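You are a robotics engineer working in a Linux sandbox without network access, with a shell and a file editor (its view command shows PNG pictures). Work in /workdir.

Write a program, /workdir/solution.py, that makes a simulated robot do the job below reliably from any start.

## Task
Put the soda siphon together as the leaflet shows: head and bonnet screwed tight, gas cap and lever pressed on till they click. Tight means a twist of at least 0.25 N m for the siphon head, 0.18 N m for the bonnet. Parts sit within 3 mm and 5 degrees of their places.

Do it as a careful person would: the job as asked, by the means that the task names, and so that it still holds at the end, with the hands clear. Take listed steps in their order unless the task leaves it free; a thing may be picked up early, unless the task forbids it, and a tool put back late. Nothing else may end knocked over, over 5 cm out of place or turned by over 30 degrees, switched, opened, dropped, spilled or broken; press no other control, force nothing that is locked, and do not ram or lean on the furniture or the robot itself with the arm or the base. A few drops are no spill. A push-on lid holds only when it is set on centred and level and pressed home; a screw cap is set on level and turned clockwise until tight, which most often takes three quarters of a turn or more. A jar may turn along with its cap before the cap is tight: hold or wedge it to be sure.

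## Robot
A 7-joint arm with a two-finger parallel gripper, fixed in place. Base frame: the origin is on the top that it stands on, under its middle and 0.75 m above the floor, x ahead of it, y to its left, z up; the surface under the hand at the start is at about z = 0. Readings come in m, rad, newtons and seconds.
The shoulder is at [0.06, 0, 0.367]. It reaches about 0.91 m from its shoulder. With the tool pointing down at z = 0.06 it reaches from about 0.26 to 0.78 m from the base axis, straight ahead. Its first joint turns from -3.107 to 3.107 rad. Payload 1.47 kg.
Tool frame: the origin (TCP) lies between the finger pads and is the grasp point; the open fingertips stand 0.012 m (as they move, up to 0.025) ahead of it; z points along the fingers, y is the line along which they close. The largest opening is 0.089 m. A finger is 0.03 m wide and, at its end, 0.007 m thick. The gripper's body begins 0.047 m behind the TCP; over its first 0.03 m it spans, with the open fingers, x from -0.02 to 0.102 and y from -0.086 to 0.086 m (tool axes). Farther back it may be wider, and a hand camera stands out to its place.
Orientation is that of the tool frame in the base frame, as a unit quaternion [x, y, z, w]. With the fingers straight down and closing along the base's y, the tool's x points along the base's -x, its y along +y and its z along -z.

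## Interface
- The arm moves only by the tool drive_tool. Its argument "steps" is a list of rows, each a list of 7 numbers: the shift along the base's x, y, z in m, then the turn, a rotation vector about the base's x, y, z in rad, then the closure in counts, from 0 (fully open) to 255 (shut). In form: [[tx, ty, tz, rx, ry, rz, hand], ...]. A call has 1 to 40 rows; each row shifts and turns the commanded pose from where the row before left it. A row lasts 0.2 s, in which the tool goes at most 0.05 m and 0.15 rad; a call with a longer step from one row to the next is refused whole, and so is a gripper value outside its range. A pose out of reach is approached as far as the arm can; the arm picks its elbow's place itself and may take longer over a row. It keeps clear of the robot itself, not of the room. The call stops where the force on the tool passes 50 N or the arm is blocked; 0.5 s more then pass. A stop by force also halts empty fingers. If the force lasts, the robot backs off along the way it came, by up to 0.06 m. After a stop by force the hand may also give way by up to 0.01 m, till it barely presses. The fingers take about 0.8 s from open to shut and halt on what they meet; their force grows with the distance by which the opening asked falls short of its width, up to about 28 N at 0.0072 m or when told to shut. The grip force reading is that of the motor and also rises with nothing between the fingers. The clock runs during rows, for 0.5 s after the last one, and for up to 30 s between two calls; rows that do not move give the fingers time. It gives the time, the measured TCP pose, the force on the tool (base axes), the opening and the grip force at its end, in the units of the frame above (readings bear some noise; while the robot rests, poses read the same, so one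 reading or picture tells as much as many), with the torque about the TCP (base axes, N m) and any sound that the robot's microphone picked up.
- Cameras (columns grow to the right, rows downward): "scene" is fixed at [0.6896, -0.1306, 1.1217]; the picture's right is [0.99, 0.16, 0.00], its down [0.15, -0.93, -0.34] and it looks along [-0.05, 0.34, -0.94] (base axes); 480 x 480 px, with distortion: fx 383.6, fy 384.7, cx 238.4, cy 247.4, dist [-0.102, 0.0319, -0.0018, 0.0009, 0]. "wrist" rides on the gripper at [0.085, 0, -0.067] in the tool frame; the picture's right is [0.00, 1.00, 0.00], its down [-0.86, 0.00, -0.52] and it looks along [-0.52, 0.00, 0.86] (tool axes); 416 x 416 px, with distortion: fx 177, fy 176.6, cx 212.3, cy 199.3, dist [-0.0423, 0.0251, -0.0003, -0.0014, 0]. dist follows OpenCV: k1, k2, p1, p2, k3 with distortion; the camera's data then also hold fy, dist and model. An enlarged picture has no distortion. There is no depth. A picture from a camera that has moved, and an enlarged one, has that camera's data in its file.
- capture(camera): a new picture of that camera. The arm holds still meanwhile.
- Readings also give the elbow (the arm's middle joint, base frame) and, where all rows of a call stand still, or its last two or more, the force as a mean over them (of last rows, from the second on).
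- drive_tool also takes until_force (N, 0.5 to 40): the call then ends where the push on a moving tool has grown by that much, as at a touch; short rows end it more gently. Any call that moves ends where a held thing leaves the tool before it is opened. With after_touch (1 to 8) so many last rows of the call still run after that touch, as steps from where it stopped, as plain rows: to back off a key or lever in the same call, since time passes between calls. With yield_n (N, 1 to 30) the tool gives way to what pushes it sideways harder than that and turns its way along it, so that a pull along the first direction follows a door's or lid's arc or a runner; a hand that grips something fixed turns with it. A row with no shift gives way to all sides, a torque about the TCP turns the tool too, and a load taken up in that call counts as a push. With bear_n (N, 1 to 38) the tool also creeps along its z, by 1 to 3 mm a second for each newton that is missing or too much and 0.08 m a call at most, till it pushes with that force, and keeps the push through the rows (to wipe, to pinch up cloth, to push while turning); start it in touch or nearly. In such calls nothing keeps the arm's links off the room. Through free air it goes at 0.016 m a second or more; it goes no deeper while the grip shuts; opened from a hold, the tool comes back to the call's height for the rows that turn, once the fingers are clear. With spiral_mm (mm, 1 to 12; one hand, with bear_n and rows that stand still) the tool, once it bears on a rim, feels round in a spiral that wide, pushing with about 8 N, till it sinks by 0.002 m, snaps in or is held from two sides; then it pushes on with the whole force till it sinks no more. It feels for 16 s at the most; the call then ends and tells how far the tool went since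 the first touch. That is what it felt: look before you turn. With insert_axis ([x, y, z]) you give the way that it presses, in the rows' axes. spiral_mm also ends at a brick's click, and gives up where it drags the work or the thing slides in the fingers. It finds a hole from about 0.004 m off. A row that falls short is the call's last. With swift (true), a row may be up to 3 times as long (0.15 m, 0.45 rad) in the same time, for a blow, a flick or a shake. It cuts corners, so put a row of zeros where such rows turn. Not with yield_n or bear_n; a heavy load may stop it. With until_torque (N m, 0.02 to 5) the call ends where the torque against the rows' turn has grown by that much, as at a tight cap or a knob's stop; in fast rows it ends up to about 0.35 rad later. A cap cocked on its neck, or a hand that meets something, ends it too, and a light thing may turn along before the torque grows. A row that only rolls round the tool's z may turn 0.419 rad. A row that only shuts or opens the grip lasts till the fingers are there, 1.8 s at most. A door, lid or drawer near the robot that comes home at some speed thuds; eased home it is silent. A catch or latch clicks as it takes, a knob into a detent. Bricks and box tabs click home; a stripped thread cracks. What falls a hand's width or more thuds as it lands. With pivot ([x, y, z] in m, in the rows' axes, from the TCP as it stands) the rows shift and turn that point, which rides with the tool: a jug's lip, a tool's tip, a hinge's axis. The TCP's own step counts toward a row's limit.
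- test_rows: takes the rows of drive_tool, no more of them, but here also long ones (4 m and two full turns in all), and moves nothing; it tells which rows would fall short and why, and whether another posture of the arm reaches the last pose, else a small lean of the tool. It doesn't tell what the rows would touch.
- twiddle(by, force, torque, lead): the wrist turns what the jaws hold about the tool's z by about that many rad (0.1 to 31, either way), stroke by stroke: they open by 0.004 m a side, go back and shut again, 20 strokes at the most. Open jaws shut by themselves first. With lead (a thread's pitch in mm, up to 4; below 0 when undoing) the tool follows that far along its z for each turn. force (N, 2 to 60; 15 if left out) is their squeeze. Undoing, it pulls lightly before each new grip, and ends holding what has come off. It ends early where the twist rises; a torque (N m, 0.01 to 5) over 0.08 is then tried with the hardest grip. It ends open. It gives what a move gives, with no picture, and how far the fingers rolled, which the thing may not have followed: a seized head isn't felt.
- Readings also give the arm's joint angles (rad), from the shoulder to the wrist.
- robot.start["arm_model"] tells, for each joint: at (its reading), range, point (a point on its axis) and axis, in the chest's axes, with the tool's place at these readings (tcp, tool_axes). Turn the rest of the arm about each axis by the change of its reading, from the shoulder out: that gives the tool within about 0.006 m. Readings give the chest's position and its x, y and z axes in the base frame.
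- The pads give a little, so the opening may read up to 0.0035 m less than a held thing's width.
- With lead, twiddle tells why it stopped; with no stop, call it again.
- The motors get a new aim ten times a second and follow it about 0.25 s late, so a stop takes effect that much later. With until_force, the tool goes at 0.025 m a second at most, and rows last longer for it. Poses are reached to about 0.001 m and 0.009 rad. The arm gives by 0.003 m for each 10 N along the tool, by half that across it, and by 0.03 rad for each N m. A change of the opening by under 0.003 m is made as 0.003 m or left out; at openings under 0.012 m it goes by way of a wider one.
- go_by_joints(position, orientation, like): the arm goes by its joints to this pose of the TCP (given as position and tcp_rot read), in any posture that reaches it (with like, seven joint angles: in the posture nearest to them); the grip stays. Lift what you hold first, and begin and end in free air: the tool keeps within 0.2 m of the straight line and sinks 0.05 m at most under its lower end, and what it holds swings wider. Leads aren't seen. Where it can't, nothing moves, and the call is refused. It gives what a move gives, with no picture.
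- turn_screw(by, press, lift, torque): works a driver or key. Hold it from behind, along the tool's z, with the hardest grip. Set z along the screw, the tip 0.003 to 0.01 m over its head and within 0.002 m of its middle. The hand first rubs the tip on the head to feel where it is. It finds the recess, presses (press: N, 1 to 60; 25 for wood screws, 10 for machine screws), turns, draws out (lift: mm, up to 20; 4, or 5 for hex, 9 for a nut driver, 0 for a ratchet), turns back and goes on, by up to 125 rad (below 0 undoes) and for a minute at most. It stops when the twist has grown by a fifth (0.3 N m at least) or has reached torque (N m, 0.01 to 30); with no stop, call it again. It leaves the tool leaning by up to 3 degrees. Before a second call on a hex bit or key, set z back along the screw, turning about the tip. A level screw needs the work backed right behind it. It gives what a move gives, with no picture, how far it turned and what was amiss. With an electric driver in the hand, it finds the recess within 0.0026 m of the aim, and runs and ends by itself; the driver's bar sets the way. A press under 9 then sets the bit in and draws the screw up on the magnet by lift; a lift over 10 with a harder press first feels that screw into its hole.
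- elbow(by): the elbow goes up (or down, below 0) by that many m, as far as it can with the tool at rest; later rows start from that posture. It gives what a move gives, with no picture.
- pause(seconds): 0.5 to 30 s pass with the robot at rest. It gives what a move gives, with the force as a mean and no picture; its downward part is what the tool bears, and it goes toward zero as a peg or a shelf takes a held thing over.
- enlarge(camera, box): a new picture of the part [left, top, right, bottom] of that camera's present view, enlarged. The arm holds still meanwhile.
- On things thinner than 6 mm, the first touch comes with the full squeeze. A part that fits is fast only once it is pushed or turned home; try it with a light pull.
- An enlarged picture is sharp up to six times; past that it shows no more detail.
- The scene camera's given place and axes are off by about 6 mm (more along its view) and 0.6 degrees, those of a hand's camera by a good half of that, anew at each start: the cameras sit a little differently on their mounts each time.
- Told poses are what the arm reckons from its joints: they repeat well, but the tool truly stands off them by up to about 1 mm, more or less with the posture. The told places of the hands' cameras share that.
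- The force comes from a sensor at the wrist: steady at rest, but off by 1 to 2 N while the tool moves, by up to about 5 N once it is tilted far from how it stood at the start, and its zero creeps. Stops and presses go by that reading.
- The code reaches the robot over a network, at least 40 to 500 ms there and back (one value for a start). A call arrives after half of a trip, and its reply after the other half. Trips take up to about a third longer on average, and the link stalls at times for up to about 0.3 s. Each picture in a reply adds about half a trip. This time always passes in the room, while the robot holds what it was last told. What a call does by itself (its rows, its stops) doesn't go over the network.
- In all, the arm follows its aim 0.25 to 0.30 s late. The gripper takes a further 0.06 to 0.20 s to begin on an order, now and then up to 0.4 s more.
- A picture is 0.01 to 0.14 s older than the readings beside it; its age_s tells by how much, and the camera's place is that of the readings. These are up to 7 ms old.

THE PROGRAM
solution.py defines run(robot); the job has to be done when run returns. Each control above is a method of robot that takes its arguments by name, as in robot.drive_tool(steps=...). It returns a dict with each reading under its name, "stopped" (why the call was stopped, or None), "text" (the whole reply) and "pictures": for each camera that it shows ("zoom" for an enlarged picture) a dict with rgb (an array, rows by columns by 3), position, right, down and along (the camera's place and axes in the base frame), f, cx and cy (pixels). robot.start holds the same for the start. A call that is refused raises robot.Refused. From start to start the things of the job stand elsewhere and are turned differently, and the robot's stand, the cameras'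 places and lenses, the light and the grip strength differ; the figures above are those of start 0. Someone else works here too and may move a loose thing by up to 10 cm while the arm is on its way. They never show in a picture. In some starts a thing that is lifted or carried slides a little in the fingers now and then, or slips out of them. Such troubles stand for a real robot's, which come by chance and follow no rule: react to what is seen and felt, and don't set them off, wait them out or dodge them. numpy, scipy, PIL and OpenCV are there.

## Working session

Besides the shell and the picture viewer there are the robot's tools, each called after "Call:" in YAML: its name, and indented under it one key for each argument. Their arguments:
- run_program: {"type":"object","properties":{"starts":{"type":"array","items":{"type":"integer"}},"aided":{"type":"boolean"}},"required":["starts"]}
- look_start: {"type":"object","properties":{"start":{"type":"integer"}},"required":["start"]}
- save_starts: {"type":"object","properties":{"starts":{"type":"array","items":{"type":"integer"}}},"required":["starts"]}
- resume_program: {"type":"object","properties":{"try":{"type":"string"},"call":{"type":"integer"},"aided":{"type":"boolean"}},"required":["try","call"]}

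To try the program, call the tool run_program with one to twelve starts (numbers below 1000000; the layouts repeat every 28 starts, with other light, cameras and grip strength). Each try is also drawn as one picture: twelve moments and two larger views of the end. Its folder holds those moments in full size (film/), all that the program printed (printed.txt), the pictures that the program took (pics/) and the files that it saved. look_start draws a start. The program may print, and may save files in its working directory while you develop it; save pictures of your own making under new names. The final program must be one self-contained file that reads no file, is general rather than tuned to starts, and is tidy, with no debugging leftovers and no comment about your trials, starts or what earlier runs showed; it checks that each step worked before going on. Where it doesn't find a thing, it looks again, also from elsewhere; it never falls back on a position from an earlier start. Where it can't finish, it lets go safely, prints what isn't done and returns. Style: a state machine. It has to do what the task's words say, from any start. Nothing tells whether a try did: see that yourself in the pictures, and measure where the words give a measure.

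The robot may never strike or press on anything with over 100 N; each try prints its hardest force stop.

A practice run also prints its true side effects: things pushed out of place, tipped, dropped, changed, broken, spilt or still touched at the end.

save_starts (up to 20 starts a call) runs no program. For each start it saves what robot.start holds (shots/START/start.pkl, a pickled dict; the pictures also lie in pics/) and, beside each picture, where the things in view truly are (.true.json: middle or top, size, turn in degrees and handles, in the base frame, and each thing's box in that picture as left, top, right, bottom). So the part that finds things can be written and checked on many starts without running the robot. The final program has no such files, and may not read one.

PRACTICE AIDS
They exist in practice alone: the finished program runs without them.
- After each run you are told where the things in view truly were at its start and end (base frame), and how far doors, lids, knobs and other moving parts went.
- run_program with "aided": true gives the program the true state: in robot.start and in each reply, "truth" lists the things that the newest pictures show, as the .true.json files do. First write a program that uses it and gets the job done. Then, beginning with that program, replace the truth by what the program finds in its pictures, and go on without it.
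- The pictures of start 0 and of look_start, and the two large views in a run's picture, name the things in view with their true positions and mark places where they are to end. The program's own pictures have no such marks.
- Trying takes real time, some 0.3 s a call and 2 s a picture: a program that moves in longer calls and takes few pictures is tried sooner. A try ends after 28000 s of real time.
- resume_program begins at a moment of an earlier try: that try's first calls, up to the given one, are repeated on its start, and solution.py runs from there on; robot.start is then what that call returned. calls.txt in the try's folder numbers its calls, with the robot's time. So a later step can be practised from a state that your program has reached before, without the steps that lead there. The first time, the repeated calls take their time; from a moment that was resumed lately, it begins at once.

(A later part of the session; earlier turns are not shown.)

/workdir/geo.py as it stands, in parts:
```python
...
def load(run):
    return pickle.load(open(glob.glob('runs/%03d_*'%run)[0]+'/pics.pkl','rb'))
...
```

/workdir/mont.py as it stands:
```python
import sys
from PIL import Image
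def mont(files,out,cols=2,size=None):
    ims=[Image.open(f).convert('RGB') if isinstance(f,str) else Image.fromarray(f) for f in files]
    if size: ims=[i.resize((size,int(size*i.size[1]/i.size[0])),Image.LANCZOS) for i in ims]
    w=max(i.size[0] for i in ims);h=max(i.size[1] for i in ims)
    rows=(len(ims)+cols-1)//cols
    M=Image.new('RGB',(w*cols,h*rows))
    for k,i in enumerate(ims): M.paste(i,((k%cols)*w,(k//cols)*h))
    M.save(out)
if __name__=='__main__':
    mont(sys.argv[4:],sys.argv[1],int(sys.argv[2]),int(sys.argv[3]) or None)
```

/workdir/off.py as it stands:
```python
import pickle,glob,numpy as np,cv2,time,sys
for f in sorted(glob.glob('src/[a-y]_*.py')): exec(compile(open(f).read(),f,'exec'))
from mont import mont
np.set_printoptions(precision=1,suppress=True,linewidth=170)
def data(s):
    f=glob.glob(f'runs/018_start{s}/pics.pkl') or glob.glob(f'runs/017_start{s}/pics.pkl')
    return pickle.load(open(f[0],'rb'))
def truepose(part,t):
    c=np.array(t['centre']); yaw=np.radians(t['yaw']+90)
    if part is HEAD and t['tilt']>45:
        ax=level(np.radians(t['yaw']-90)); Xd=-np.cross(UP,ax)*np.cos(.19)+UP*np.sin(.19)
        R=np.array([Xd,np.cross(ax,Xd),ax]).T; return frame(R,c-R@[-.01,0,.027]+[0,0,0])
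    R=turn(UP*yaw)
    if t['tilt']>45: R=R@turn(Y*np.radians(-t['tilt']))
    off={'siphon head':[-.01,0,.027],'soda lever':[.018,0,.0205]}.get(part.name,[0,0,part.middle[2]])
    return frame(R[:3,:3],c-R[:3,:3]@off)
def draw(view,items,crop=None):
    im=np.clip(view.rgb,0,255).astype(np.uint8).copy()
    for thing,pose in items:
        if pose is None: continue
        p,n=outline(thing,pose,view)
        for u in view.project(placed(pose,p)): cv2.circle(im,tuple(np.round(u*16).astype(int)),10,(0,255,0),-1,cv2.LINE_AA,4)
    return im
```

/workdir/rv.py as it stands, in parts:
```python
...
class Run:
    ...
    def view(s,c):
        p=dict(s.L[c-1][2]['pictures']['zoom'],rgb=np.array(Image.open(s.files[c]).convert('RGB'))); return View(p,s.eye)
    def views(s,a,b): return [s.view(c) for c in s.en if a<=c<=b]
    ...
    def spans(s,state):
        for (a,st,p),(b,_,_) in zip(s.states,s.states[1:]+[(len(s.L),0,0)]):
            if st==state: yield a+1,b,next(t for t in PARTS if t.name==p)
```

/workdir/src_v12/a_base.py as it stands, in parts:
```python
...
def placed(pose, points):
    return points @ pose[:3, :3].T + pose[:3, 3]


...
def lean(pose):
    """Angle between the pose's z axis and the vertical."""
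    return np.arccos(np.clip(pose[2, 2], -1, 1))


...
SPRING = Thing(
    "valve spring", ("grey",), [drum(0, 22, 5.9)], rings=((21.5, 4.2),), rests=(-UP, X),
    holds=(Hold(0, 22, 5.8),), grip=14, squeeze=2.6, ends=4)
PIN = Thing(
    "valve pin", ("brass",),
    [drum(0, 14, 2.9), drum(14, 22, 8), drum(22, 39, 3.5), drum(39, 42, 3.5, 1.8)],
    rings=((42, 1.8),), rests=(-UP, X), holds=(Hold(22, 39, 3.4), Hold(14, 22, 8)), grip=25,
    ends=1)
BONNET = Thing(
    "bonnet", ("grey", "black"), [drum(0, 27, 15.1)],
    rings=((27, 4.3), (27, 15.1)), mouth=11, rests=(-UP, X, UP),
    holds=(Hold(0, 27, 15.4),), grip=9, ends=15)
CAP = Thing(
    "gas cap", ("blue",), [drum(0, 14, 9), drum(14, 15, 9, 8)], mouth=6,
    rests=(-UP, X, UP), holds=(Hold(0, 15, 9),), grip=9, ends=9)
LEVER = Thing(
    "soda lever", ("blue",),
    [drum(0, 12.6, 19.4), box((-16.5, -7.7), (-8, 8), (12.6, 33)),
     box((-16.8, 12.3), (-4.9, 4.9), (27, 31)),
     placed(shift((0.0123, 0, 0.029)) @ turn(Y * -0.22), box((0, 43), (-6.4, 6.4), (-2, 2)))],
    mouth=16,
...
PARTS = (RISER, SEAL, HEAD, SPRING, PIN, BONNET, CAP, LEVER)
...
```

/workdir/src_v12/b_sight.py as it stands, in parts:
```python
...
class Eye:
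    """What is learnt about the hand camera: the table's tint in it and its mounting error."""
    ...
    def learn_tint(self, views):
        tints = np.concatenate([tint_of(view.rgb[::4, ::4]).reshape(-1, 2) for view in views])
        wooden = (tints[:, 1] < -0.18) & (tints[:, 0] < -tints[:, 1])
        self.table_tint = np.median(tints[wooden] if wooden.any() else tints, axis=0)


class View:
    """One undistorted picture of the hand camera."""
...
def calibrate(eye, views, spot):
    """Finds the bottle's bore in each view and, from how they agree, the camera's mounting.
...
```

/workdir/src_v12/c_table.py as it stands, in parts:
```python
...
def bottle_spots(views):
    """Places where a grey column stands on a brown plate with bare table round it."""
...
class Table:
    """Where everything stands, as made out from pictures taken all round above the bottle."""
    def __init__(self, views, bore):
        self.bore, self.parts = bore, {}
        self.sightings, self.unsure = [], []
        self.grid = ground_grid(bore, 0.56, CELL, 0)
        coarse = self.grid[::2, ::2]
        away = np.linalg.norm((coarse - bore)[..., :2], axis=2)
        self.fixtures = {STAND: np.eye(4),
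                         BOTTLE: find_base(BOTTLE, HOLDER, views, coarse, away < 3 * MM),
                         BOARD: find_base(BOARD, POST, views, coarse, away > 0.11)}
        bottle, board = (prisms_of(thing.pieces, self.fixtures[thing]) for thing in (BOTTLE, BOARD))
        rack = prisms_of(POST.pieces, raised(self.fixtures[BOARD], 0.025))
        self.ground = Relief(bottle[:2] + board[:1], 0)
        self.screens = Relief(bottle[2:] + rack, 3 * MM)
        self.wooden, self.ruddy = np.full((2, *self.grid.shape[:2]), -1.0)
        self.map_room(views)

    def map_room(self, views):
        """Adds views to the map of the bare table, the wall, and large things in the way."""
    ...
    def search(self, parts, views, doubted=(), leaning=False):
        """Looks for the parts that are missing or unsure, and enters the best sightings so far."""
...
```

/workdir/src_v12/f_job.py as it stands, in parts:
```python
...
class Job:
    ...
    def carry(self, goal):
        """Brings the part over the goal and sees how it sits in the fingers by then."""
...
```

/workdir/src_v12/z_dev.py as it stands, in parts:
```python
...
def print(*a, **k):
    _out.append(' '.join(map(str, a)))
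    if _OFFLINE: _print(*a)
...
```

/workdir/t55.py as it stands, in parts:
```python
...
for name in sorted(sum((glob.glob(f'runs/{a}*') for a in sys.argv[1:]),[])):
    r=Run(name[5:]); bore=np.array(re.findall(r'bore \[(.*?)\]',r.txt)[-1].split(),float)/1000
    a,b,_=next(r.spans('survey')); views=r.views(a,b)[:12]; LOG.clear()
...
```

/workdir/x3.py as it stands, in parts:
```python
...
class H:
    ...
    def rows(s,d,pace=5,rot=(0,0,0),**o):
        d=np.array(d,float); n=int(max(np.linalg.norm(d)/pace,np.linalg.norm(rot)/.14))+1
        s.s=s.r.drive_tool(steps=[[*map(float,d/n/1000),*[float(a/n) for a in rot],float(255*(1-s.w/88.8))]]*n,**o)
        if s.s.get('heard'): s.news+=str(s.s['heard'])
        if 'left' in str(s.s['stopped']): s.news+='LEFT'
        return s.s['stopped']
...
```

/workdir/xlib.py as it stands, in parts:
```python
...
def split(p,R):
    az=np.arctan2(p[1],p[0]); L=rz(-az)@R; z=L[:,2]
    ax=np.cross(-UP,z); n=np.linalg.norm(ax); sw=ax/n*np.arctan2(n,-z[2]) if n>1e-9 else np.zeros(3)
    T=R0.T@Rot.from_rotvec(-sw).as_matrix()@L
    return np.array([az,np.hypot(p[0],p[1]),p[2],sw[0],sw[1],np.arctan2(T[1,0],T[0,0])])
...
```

View /workdir/runs/059_start134/film.png

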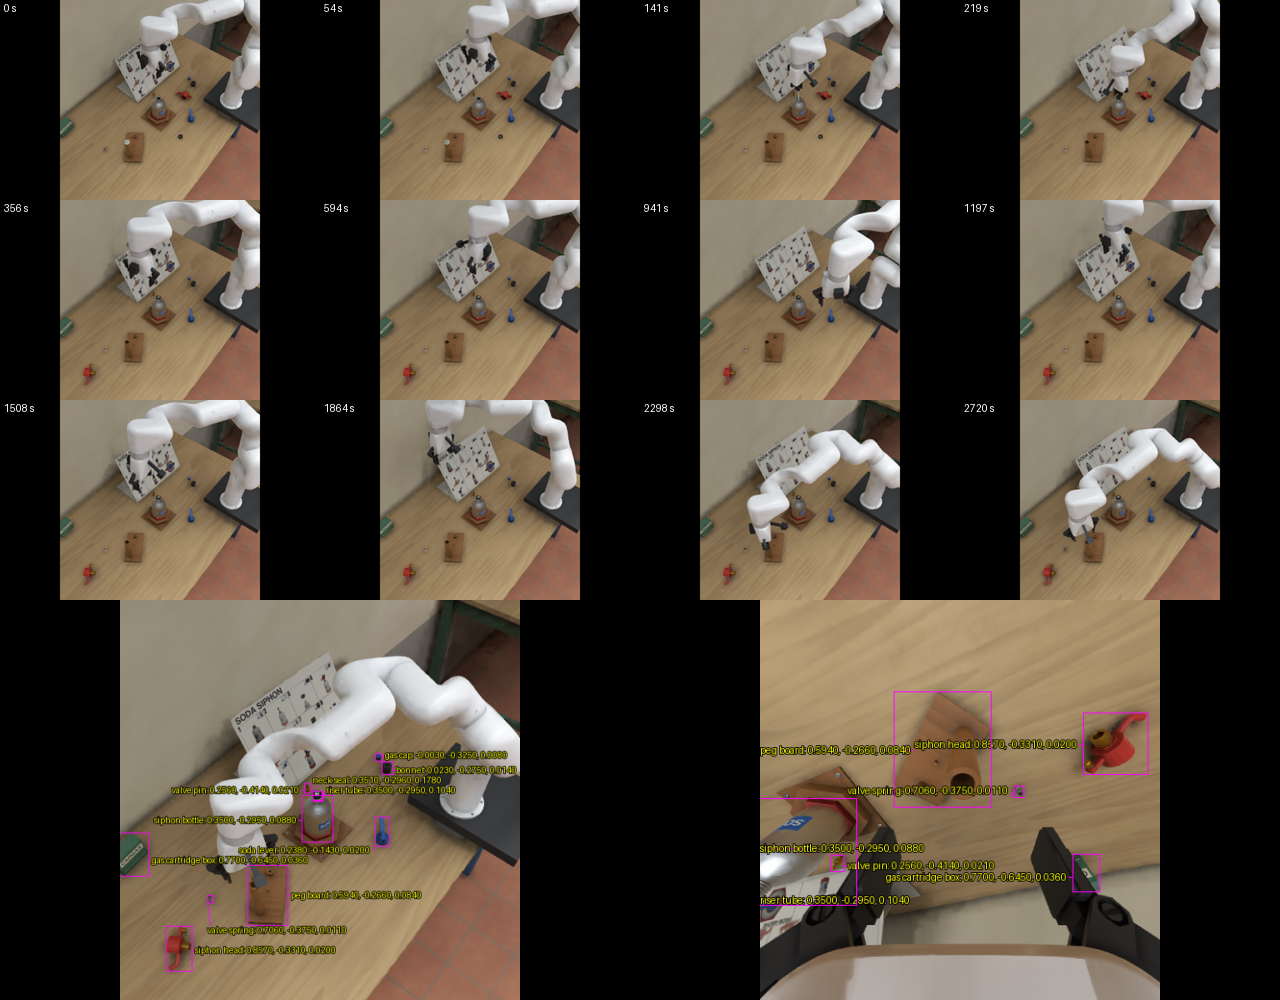

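```bash
cd /workdir && grep -n "plan siphon head" -A 9 runs/057_start106/dev.txt | cut -c1-170 | head -40; python3 - <<'EOF'
import pickle,numpy as np,re,glob
np.set_printoptions(precision=0,suppress=True,linewidth=170)
s,L=pickle.load(open('runs/057_start106/log.pkl','rb'))
txt=open('runs/057_start106/dev.txt').read()
a=int(re.search(r'\[(\d+) t=\d+\] set_down siphon head',txt)[1])
for i in range(a,a+14):
    n,k,r=L[i]
    if 'position' in r and n!='enlarge': print(i,n,np.array(r['position'])*1000,r['time'])
EOF
```

```text
40:[142 t=233] plan siphon head
41-    tilt 45>45 width 21.6 final False goal [531.3 -98.7   0. ]
42-[142 t=233] pick siphon head
43-    pre-grasp sup 0.87 moved [-1.  -0.3  0.1] err [-1.4 -1.5  0.5] lean 89.1/90 yaw -0.7
44-    grip 22.0 22.1 F [ 0.   0.1 -0.1]
45-[154 t=256] set_down siphon head
46-    held sups [0.76, 0.45, 0.43, 0.4] open 22.0 moved [0.3 0.2 0.5] before: err [-0.8 -0.9  0.4] lean 0.3/0 yaw 4.9 after: err [-0.5 -0.6  0.9] lean 0.3/0 yaw 1.6
47-    touch True part z 0.8 tool [ 532.  -114.4   64.5] F [-1.3  2.   0.8]
48-[167 t=277] locate siphon head
49-    located sup 0.60  err [-0.9  0.3  0.2] lean 0.3/0 yaw -0.1
50:[174 t=288] plan siphon head
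51-    tilt 0>0 width 43.6 final True goal [ 350.2 -294.7  157. ]
52-[174 t=288] pick siphon head
53-    pre-grasp sup 0.73 moved [ 0.1 -0.1  0.2] err [-0.8  0.2  0.4] lean 0.4/0 yaw -0.2
54-    grip 44.0 21.8 F [ 0.1  0.2 -0.1]
55-[181 t=301] place siphon head
56-    held sups [0.79, 0.6, 0.54, 0.62] open 44.0 moved [-0.2  0.3  0.6] before: err [ 0.9 -1.   0.1] lean 0.2/0 yaw -0.4 after: err [ 0.7 -0.7  0.7] lean 0.2/0 yaw -0.2
57-    touch True part z 163.1 tool [ 350.3 -295.3  198.6] F [-0.6  1.2  0.6]
58-[189 t=315] screw siphon head
59-    roll 5.70 q7 2.82 part z 160.3 F [ 2.  -0.8  6.1] T [0.25, -0.03, 0.04] 
154 drive_tool [  98. -268.   64.] 256.7
155 drive_tool [  99. -270.  266.] 259.8
156 go_by_joints [ 191. -299.  281.] 262.3
157 go_by_joints [ 307. -290.  289.] 264.8
158 go_by_joints [ 429. -230.  293.] 266.4
159 go_by_joints [ 532. -115.  292.] 268.1
160 drive_tool [ 531. -115.   90.] 270.0
162 drive_tool [ 532. -114.   70.] 271.8
163 drive_tool [ 532. -114.   64.] 273.4
164 drive_tool [ 532. -114.   64.] 274.7
165 drive_tool [ 532. -114.  110.] 275.8
166 drive_tool [ 532. -114.  110.] 277.2
167 go_by_joints [ 515. -112.  151.] 279.2
```

```bash
cd /workdir && cat > t62.py <<'EOF'
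# carries to set-down spots: start, goal, highest point, time
import pickle,numpy as np,re,glob,sys
np.set_printoptions(precision=0,suppress=True,linewidth=170)
seen=set(); rows=[]
for d in sorted(sum((glob.glob(f'runs/{a}_start*') for a in sys.argv[1:]),[]),reverse=True):
    try: s,L=pickle.load(open(d+'/log.pkl','rb'))
    except Exception: continue
    txt=open(d+'/dev.txt').read(); lay=int(d.split('start')[1])%28
    st=[(int(a),b,c) for a,b,c in re.findall(r'^\[(\d+) t=\d+\] (\w+) (.*)$',txt,re.M)]
    for (a,state,part),(b,_,_) in zip(st,st[1:]):
        if state=='set_down' and (lay,part) not in seen and b-a>5:
            P=np.array([r['position'] for n,k,r in L[a-1:b-1] if n!='enlarge' and not isinstance(r,tuple)])*1000
            seen.add((lay,part)); end=P[1:][P[1:,2].argmin()] if len(P)>3 else P[-1]; end=P[-2]
            rows.append((lay,part,d[5:],P[0][:2],end[:2],round(np.hypot(end[0]-60,end[1])),round(np.hypot(*(end-P[0])[:2])),round(P[:,2].max())))
for r in sorted(rows,key=lambda r:r[:2]): print(*r)
EOF
python3 t62.py 034 036 037 043 057
```

```text
0 bonnet 037_start84 [790. 260.] [496. 149.] 461 315 138
0 riser tube 037_start84 [554. 428.] [554. 158.] 518 270 278
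0 siphon head 037_start84 [698. 167.] [590.   8.] 530 192 132
0 soda lever 037_start84 [829. 197.] [480.  25.] 421 389 193
1 siphon head 057_start113 [ 307. -355.] [ 321. -439.] 510 85 119
1 soda lever 034_start57 [ 182. -444.] [ 283. -352.] 416 137 116
2 bonnet 037_start86 [272.  43.] [372. 448.] 546 417 379
2 siphon head 037_start86 [277. 283.] [403. 444.] 561 205 171
2 soda lever 037_start86 [183. -82.] [199. 370.] 395 452 432
3 neck seal 043_start59 [451. 295.] [ 90. 388.] 390 373 241
3 siphon head 043_start59 [663. 389.] [454.  54.] 398 395 171
3 soda lever 043_start59 [730. 248.] [447.  51.] 390 346 111
4 siphon head 057_start88 [  52. -317.] [462. -54.] 406 487 262
5 soda lever 034_start61 [717. 316.] [444. 402.] 556 286 146
9 bonnet 037_start65 [172. -80.] [444. 256.] 462 432 361
9 neck seal 037_start65 [810. 219.] [429. 272.] 459 385 298
9 siphon head 037_start65 [ 290. -146.] [455. 278.] 483 455 309
9 soda lever 037_start65 [250.  33.] [440. 276.] 470 309 88
12 neck seal 057_start96 [ 501. -144.] [355. -73.] 304 162 283
12 siphon head 057_start96 [386.  -4.] [601.  65.] 545 226 186
15 gas cap 034_start43 [ 688. -352.] [569. 194.] 545 559 298
15 siphon head 034_start43 [ 735. -277.] [471. 184.] 450 532 210
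16 siphon head 043_start100 [786. 154.] [305. 404.] 473 543 212
17 siphon head 043_start101 [272. 357.] [234. 540.] 567 186 120
17 soda lever 043_start101 [264. 117.] [556. 278.] 568 334 267
18 neck seal 057_start102 [181. -38.] [486. 347.] 549 491 224
18 siphon head 057_start102 [ 667. -357.] [355. 395.] 493 814 449
18 soda lever 057_start102 [457. -39.] [627. -12.] 568 172 349
18 valve spring 057_start102 [411.  46.] [444. 160.] 416 119 125
19 bonnet 043_start103 [760. 122.] [393. 210.] 394 377 424
19 gas cap 043_start103 [737. 256.] [606. -22.] 546 308 124
19 siphon head 043_start103 [724. 388.] [220. 429.] 458 505 219
20 bonnet 036_start76 [262. 366.] [550. -28.] 491 488 415
20 siphon head 043_start104 [616. 311.] [584. -36.] 525 348 339
20 soda lever 043_start104 [793. 115.] [572. -13.] 512 255 87
21 siphon head 043_start105 [607. 133.] [467.  56.] 411 160 179
21 soda lever 043_start105 [655. 398.] [202. 503.] 523 465 186
22 siphon head 057_start106 [  98. -269.] [ 532. -114.] 486 461 293
22 soda lever 057_start106 [ 251. -131.] [514. -84.] 461 267 85
23 gas cap 036_start79 [416. 286.] [609. 192.] 581 214 366
23 siphon head 043_start79 [572. 380.] [565.  57.] 508 323 104
24 bonnet 057_start80 [797. 172.] [124. 390.] 395 708 142
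24 siphon head 057_start80 [722. 252.] [478.  29.] 419 330 146
24 soda lever 057_start80 [786. 321.] [235. 456.] 488 567 354
24 valve spring 057_start80 [133. 251.] [384. 434.] 542 310 146
25 gas cap 036_start81 [533. 136.] [554. 157.] 518 30 177
25 siphon head 057_start53 [697. 399.] [229. 523.] 550 484 230
26 gas cap 037_start82 [543. 340.] [450.  91.] 400 266 194
26 neck seal 037_start82 [140. 222.] [427. 157.] 399 294 147
26 siphon head 037_start82 [621. 240.] [441. 149.] 409 202 208
26 valve spring 037_start82 [181. 378.] [455.  90.] 405 397 239
27 siphon head 057_start111 [623. 337.] [ -1. 382.] 387 626 344
27 soda lever 057_start111 [794. 354.] [367. 465.] 557 441 258
```

```bash
cd /workdir
cat > t63.py <<'EOF'
# tables of all layouts from aided logs
from rv import *
done={}
for d in sorted(glob.glob('runs/0[2-5]*_start*/log.pkl'),reverse=True):
    name=d.split('/')[1]; lay=int(name.split('start')[1])%28
    if int(name[:3])<29 or lay in done or lay%2!=int(sys.argv[1]): continue
    try:
        r=Run(name); bore=np.array(re.findall(r'bore \[(.*?)\]',r.txt)[-1].split(),float)/1000
        a,b,p=next(r.spans('survey')); v=r.views(a,b)[:12]
    except Exception as e: print(name,repr(e)); continue
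    tb=Table(v,bore); tb.search(PARTS,v)
    if len(tb.parts)<8: print(name,'missing'); continue
    done[lay]=1; st={k:x for k,x in r.start.items() if k!='pictures'}
    d={k:x for k,x in tb.__dict__.items() if k not in('parts','fixtures','sightings','unsure')}
    pickle.dump((st,d,{p.name:q for p,q in tb.parts.items()},{p.name:q for p,q in tb.fixtures.items()}),open(f'v/tab{lay}.pkl','wb')); print(lay,name,flush=True)
EOF
(python3 t63.py 0 > t63a.txt 2>&1 &) ; grep -n "bonnet, " runs/035_start65/printed.txt | head -3
cat > ru.py <<'EOF'
"""views of an unaided run, from its pictures"""
from off import *
import json
from PIL import Image
class Pics:
    def __init__(s,name):
        s.P=f'runs/{name}/pics'; s.ns=sorted(int(f.split('/')[-1].split('_')[0]) for f in glob.glob(s.P+'/*_zoom.json'))
        s.eye=Eye(); s.eye.learn_tint([s.view(n) for n in s.ns[:2]])
        spot=bottle_spots([s.view(n) for n in s.ns[:2]])[0]
        s.bore=calibrate(s.eye,[s.view(n) for n in s.ns[2:6]+s.ns[18:22]],spot)
    def view(s,n): return View(dict(json.load(open(f'{s.P}/{n:03d}_zoom.json')),rgb=np.array(Image.open(f'{s.P}/{n:03d}_zoom.png').convert('RGB'))),s.eye)
    def views(s,a,b): return [s.view(n) for n in s.ns if a<=n<=b]
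EOF
cat > t64.py <<'EOF'
from ru import *
r=Pics('059_start130'); print(r.bore*1000)
v=r.views(431,446); tb=Table(v,r.bore); todo=[SPRING,PIN,BONNET,CAP,LEVER]
def show():
    print({p.name:placed(q,p.middle)*1000 for p,q in tb.parts.items()},[p.name for p in tb.unsure])
    for s,p,q in sorted(tb.sightings,key=first,reverse=True):
        if p in(SPRING,BONNET) and s>.1: print('  ',p.name,round(s,2),placed(q,p.middle)*1000,round(np.degrees(lean(q))))
tb.search(todo,v); show()
for a,b in ((449,463),(467,481),(485,499),(502,517)):
    v=r.views(a,b); tb.map_room(v); tb.search(todo,v)
show()
EOF
python3 t64.py
```

```text
3:bonnet, SET_DOWN: a move was cut short (the held thing left the tool; the commanded pose is now the measured one)
4:bonnet, LOCATE: it is not where it was seen
5:bonnet, LOCATE: it is not where it was seen
[456.1 -38.7 170. ]
{'valve pin': array([262.4,  73.8,  21. ]), 'gas cap': array([ 396.4, -138.2,    7.6]), 'bonnet': array([ 515. , -195.3,   13.6]), 'soda lever': array([617.3, -27.2,  20.2])} []
   bonnet 0.87 [ 515.  -195.3   13.6] 0
   valve spring 0.49 [ 499.6 -181.9   11. ] 0
   bonnet 0.33 [322.4 230.6  29.3] 89
   bonnet 0.21 [  66.4 -122.6   15.3] 89
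   valve spring 0.21 [368.9 -41.8  16. ] 0
   valve spring 0.21 [615.  115.6   6.9] 95
   valve spring 0.19 [450.1  48.1  11. ] 89
   valve spring 0.16 [ 453.9 -126.4   16.1] 1
   valve spring 0.16 [ 525.8 -208.     6.4] 93
{'valve pin': array([262.4,  73.8,  21. ]), 'gas cap': array([ 396.4, -138.2,    7.6]), 'bonnet': array([ 515. , -195.3,   13.6]), 'soda lever': array([617.3, -27.2,  20.2]), 'valve spring': array([424.1, 476.1,   6.2])} ['valve spring']
   bonnet 0.87 [ 515.  -195.3   13.6] 0
   valve spring 0.64 [ 498.6 -182.    11. ] 0
   valve spring 0.62 [ 500.  -183.1   11. ] 0
   valve spring 0.51 [424.1 476.1   6.2] 91
   valve spring 0.49 [ 499.6 -181.9   11. ] 0
   valve spring 0.4 [450.1 499.8  11. ] 0
   valve spring 0.4 [449.9 499.   11. ] 0
   valve spring 0.37 [ 498.3 -182.4   11.1] 1
   bonnet 0.33 [322.4 230.6  29.3] 89
   valve spring 0.29 [613.4 127.4  11. ] 0
   valve spring 0.29 [ 954.  -174.8    6.2] 88
   valve spring 0.24 [424.3 470.7   6.6] 94
   valve spring 0.24 [365.6 -42.2  10.9] 90
   valve spring 0.23 [422.6 472.5   6. ] 90
   valve spring 0.22 [364.6 531.4   6.3] 92
   valve spring 0.22 [360.  523.6  11. ] 0
   valve spring 0.22 [614.6 115.3   6.4] 93
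   bonnet 0.21 [  66.4 -122.6   15.3] 89
   valve spring 0.21 [545.4 -40.5  16. ] 0
   valve spring 0.21 [368.9 -41.8  16. ] 0
   valve spring 0.21 [615.  115.6   6.9] 95
   valve spring 0.21 [ 926.6 -178.5    6.1] 89
   valve spring 0.2 [614.5 117.1   5.9] 90
   valve spring 0.19 [450.1  48.1  11. ] 89
   valve spring 0.19 [616.1 115.6   6.2] 92
   valve spring 0.16 [ 453.9 -126.4   16.1] 1
   valve spring 0.16 [ 525.8 -208.     6.4] 93
   valve spring 0.14 [ 532.9 -194.     6.3] 92
```

```bash
cd /workdir && ls && cat t63a.txt | tail -20 && ls v | head -50
```

```text
__pycache__
b65.npy
build.sh
c1.py
c2.py
c3.py
c4.py
dr.py
e1.py
e10.py
e11.py
e12.py
e13.py
e14.py
e15.py
e16.py
e17.py
e18.py
e19.py
e2.py
e20.py
e21.py
e22.py
e23.py
e24.py
e25.py
e26.py
e27.py
e3.py
e4.py
e5.py
e6.py
e7.py
e8.py
e9.py
ed.py
final_v11.py
final_v12.py
final_v9.py
g1.py
g2.py
geo.py
lg.py
m.png
mont.py
off.py
pc.py
pics
pm.py
ru.py
runs
rv.py
shots
sl.py
sol_keep.py
solution.py
src
src_v10
src_v11
src_v12
src_v5
src_v6
src_v7
src_v8
src_v9
st.py
start0
t1.py
t10.py
t10.sh
t11.py
t12.py
t13.py
t14.py
t15.py
t16.py
t17.py
t18.py
t19.py
t2.py
t20.py
t21.py
t22.py
t23.py
t24.py
t25.py
t26.py
t27.py
t28.py
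t29.py
t3.py
t30.py
t31.py
t32.py
t33.py
t34.py
t35.py
t36.py
t37.py
t38.py
t39.py
t4.py
t40.py
t41.py
t42.py
t43.py
t44.py
t45.py
t46.py
t47.py
t48.py
t49.py
t5.py
t50.py
t51.py
t52.py
t53.py
t54.py
t55.py
t55a.txt
t55b.txt
t56.py
t57.py
t58.py
t59.py
t6.py
t60.py
t61.py
t62.py
t63.py
t63a.txt
t64.py
t7.py
t7.sh
t8.py
t9.py
tr.py
v
x1.py
x2.py
x3.py
x3a.py
x3b.py
x3c.py
x3d.py
x3e.py
x3f.py
x3g.py
x3h.py
xlib.py
12 057_start96
a.png
a111.png
a113.png
b.png
c.png
map0.png
map1.png
map10.png
map11.png
map12.png
map13.png
map14.png
map15.png
map16.png
map17.png
map18.png
map19.png
map2.png
map3.png
map4.png
map5.png
map6.png
map7.png
map8.png
map9.png
o1
o1.txt
o2
o2.txt
tab12.pkl
table0.pkl
table1.pkl
table10.pkl
table11.pkl
table12.pkl
table13.pkl
table14.pkl
table15.pkl
table16.pkl
table17.pkl
table18.pkl
table19.pkl
table2.pkl
table3.pkl
table4.pkl
table5.pkl
table6.pkl
table7.pkl
table8.pkl
table9.pkl
```

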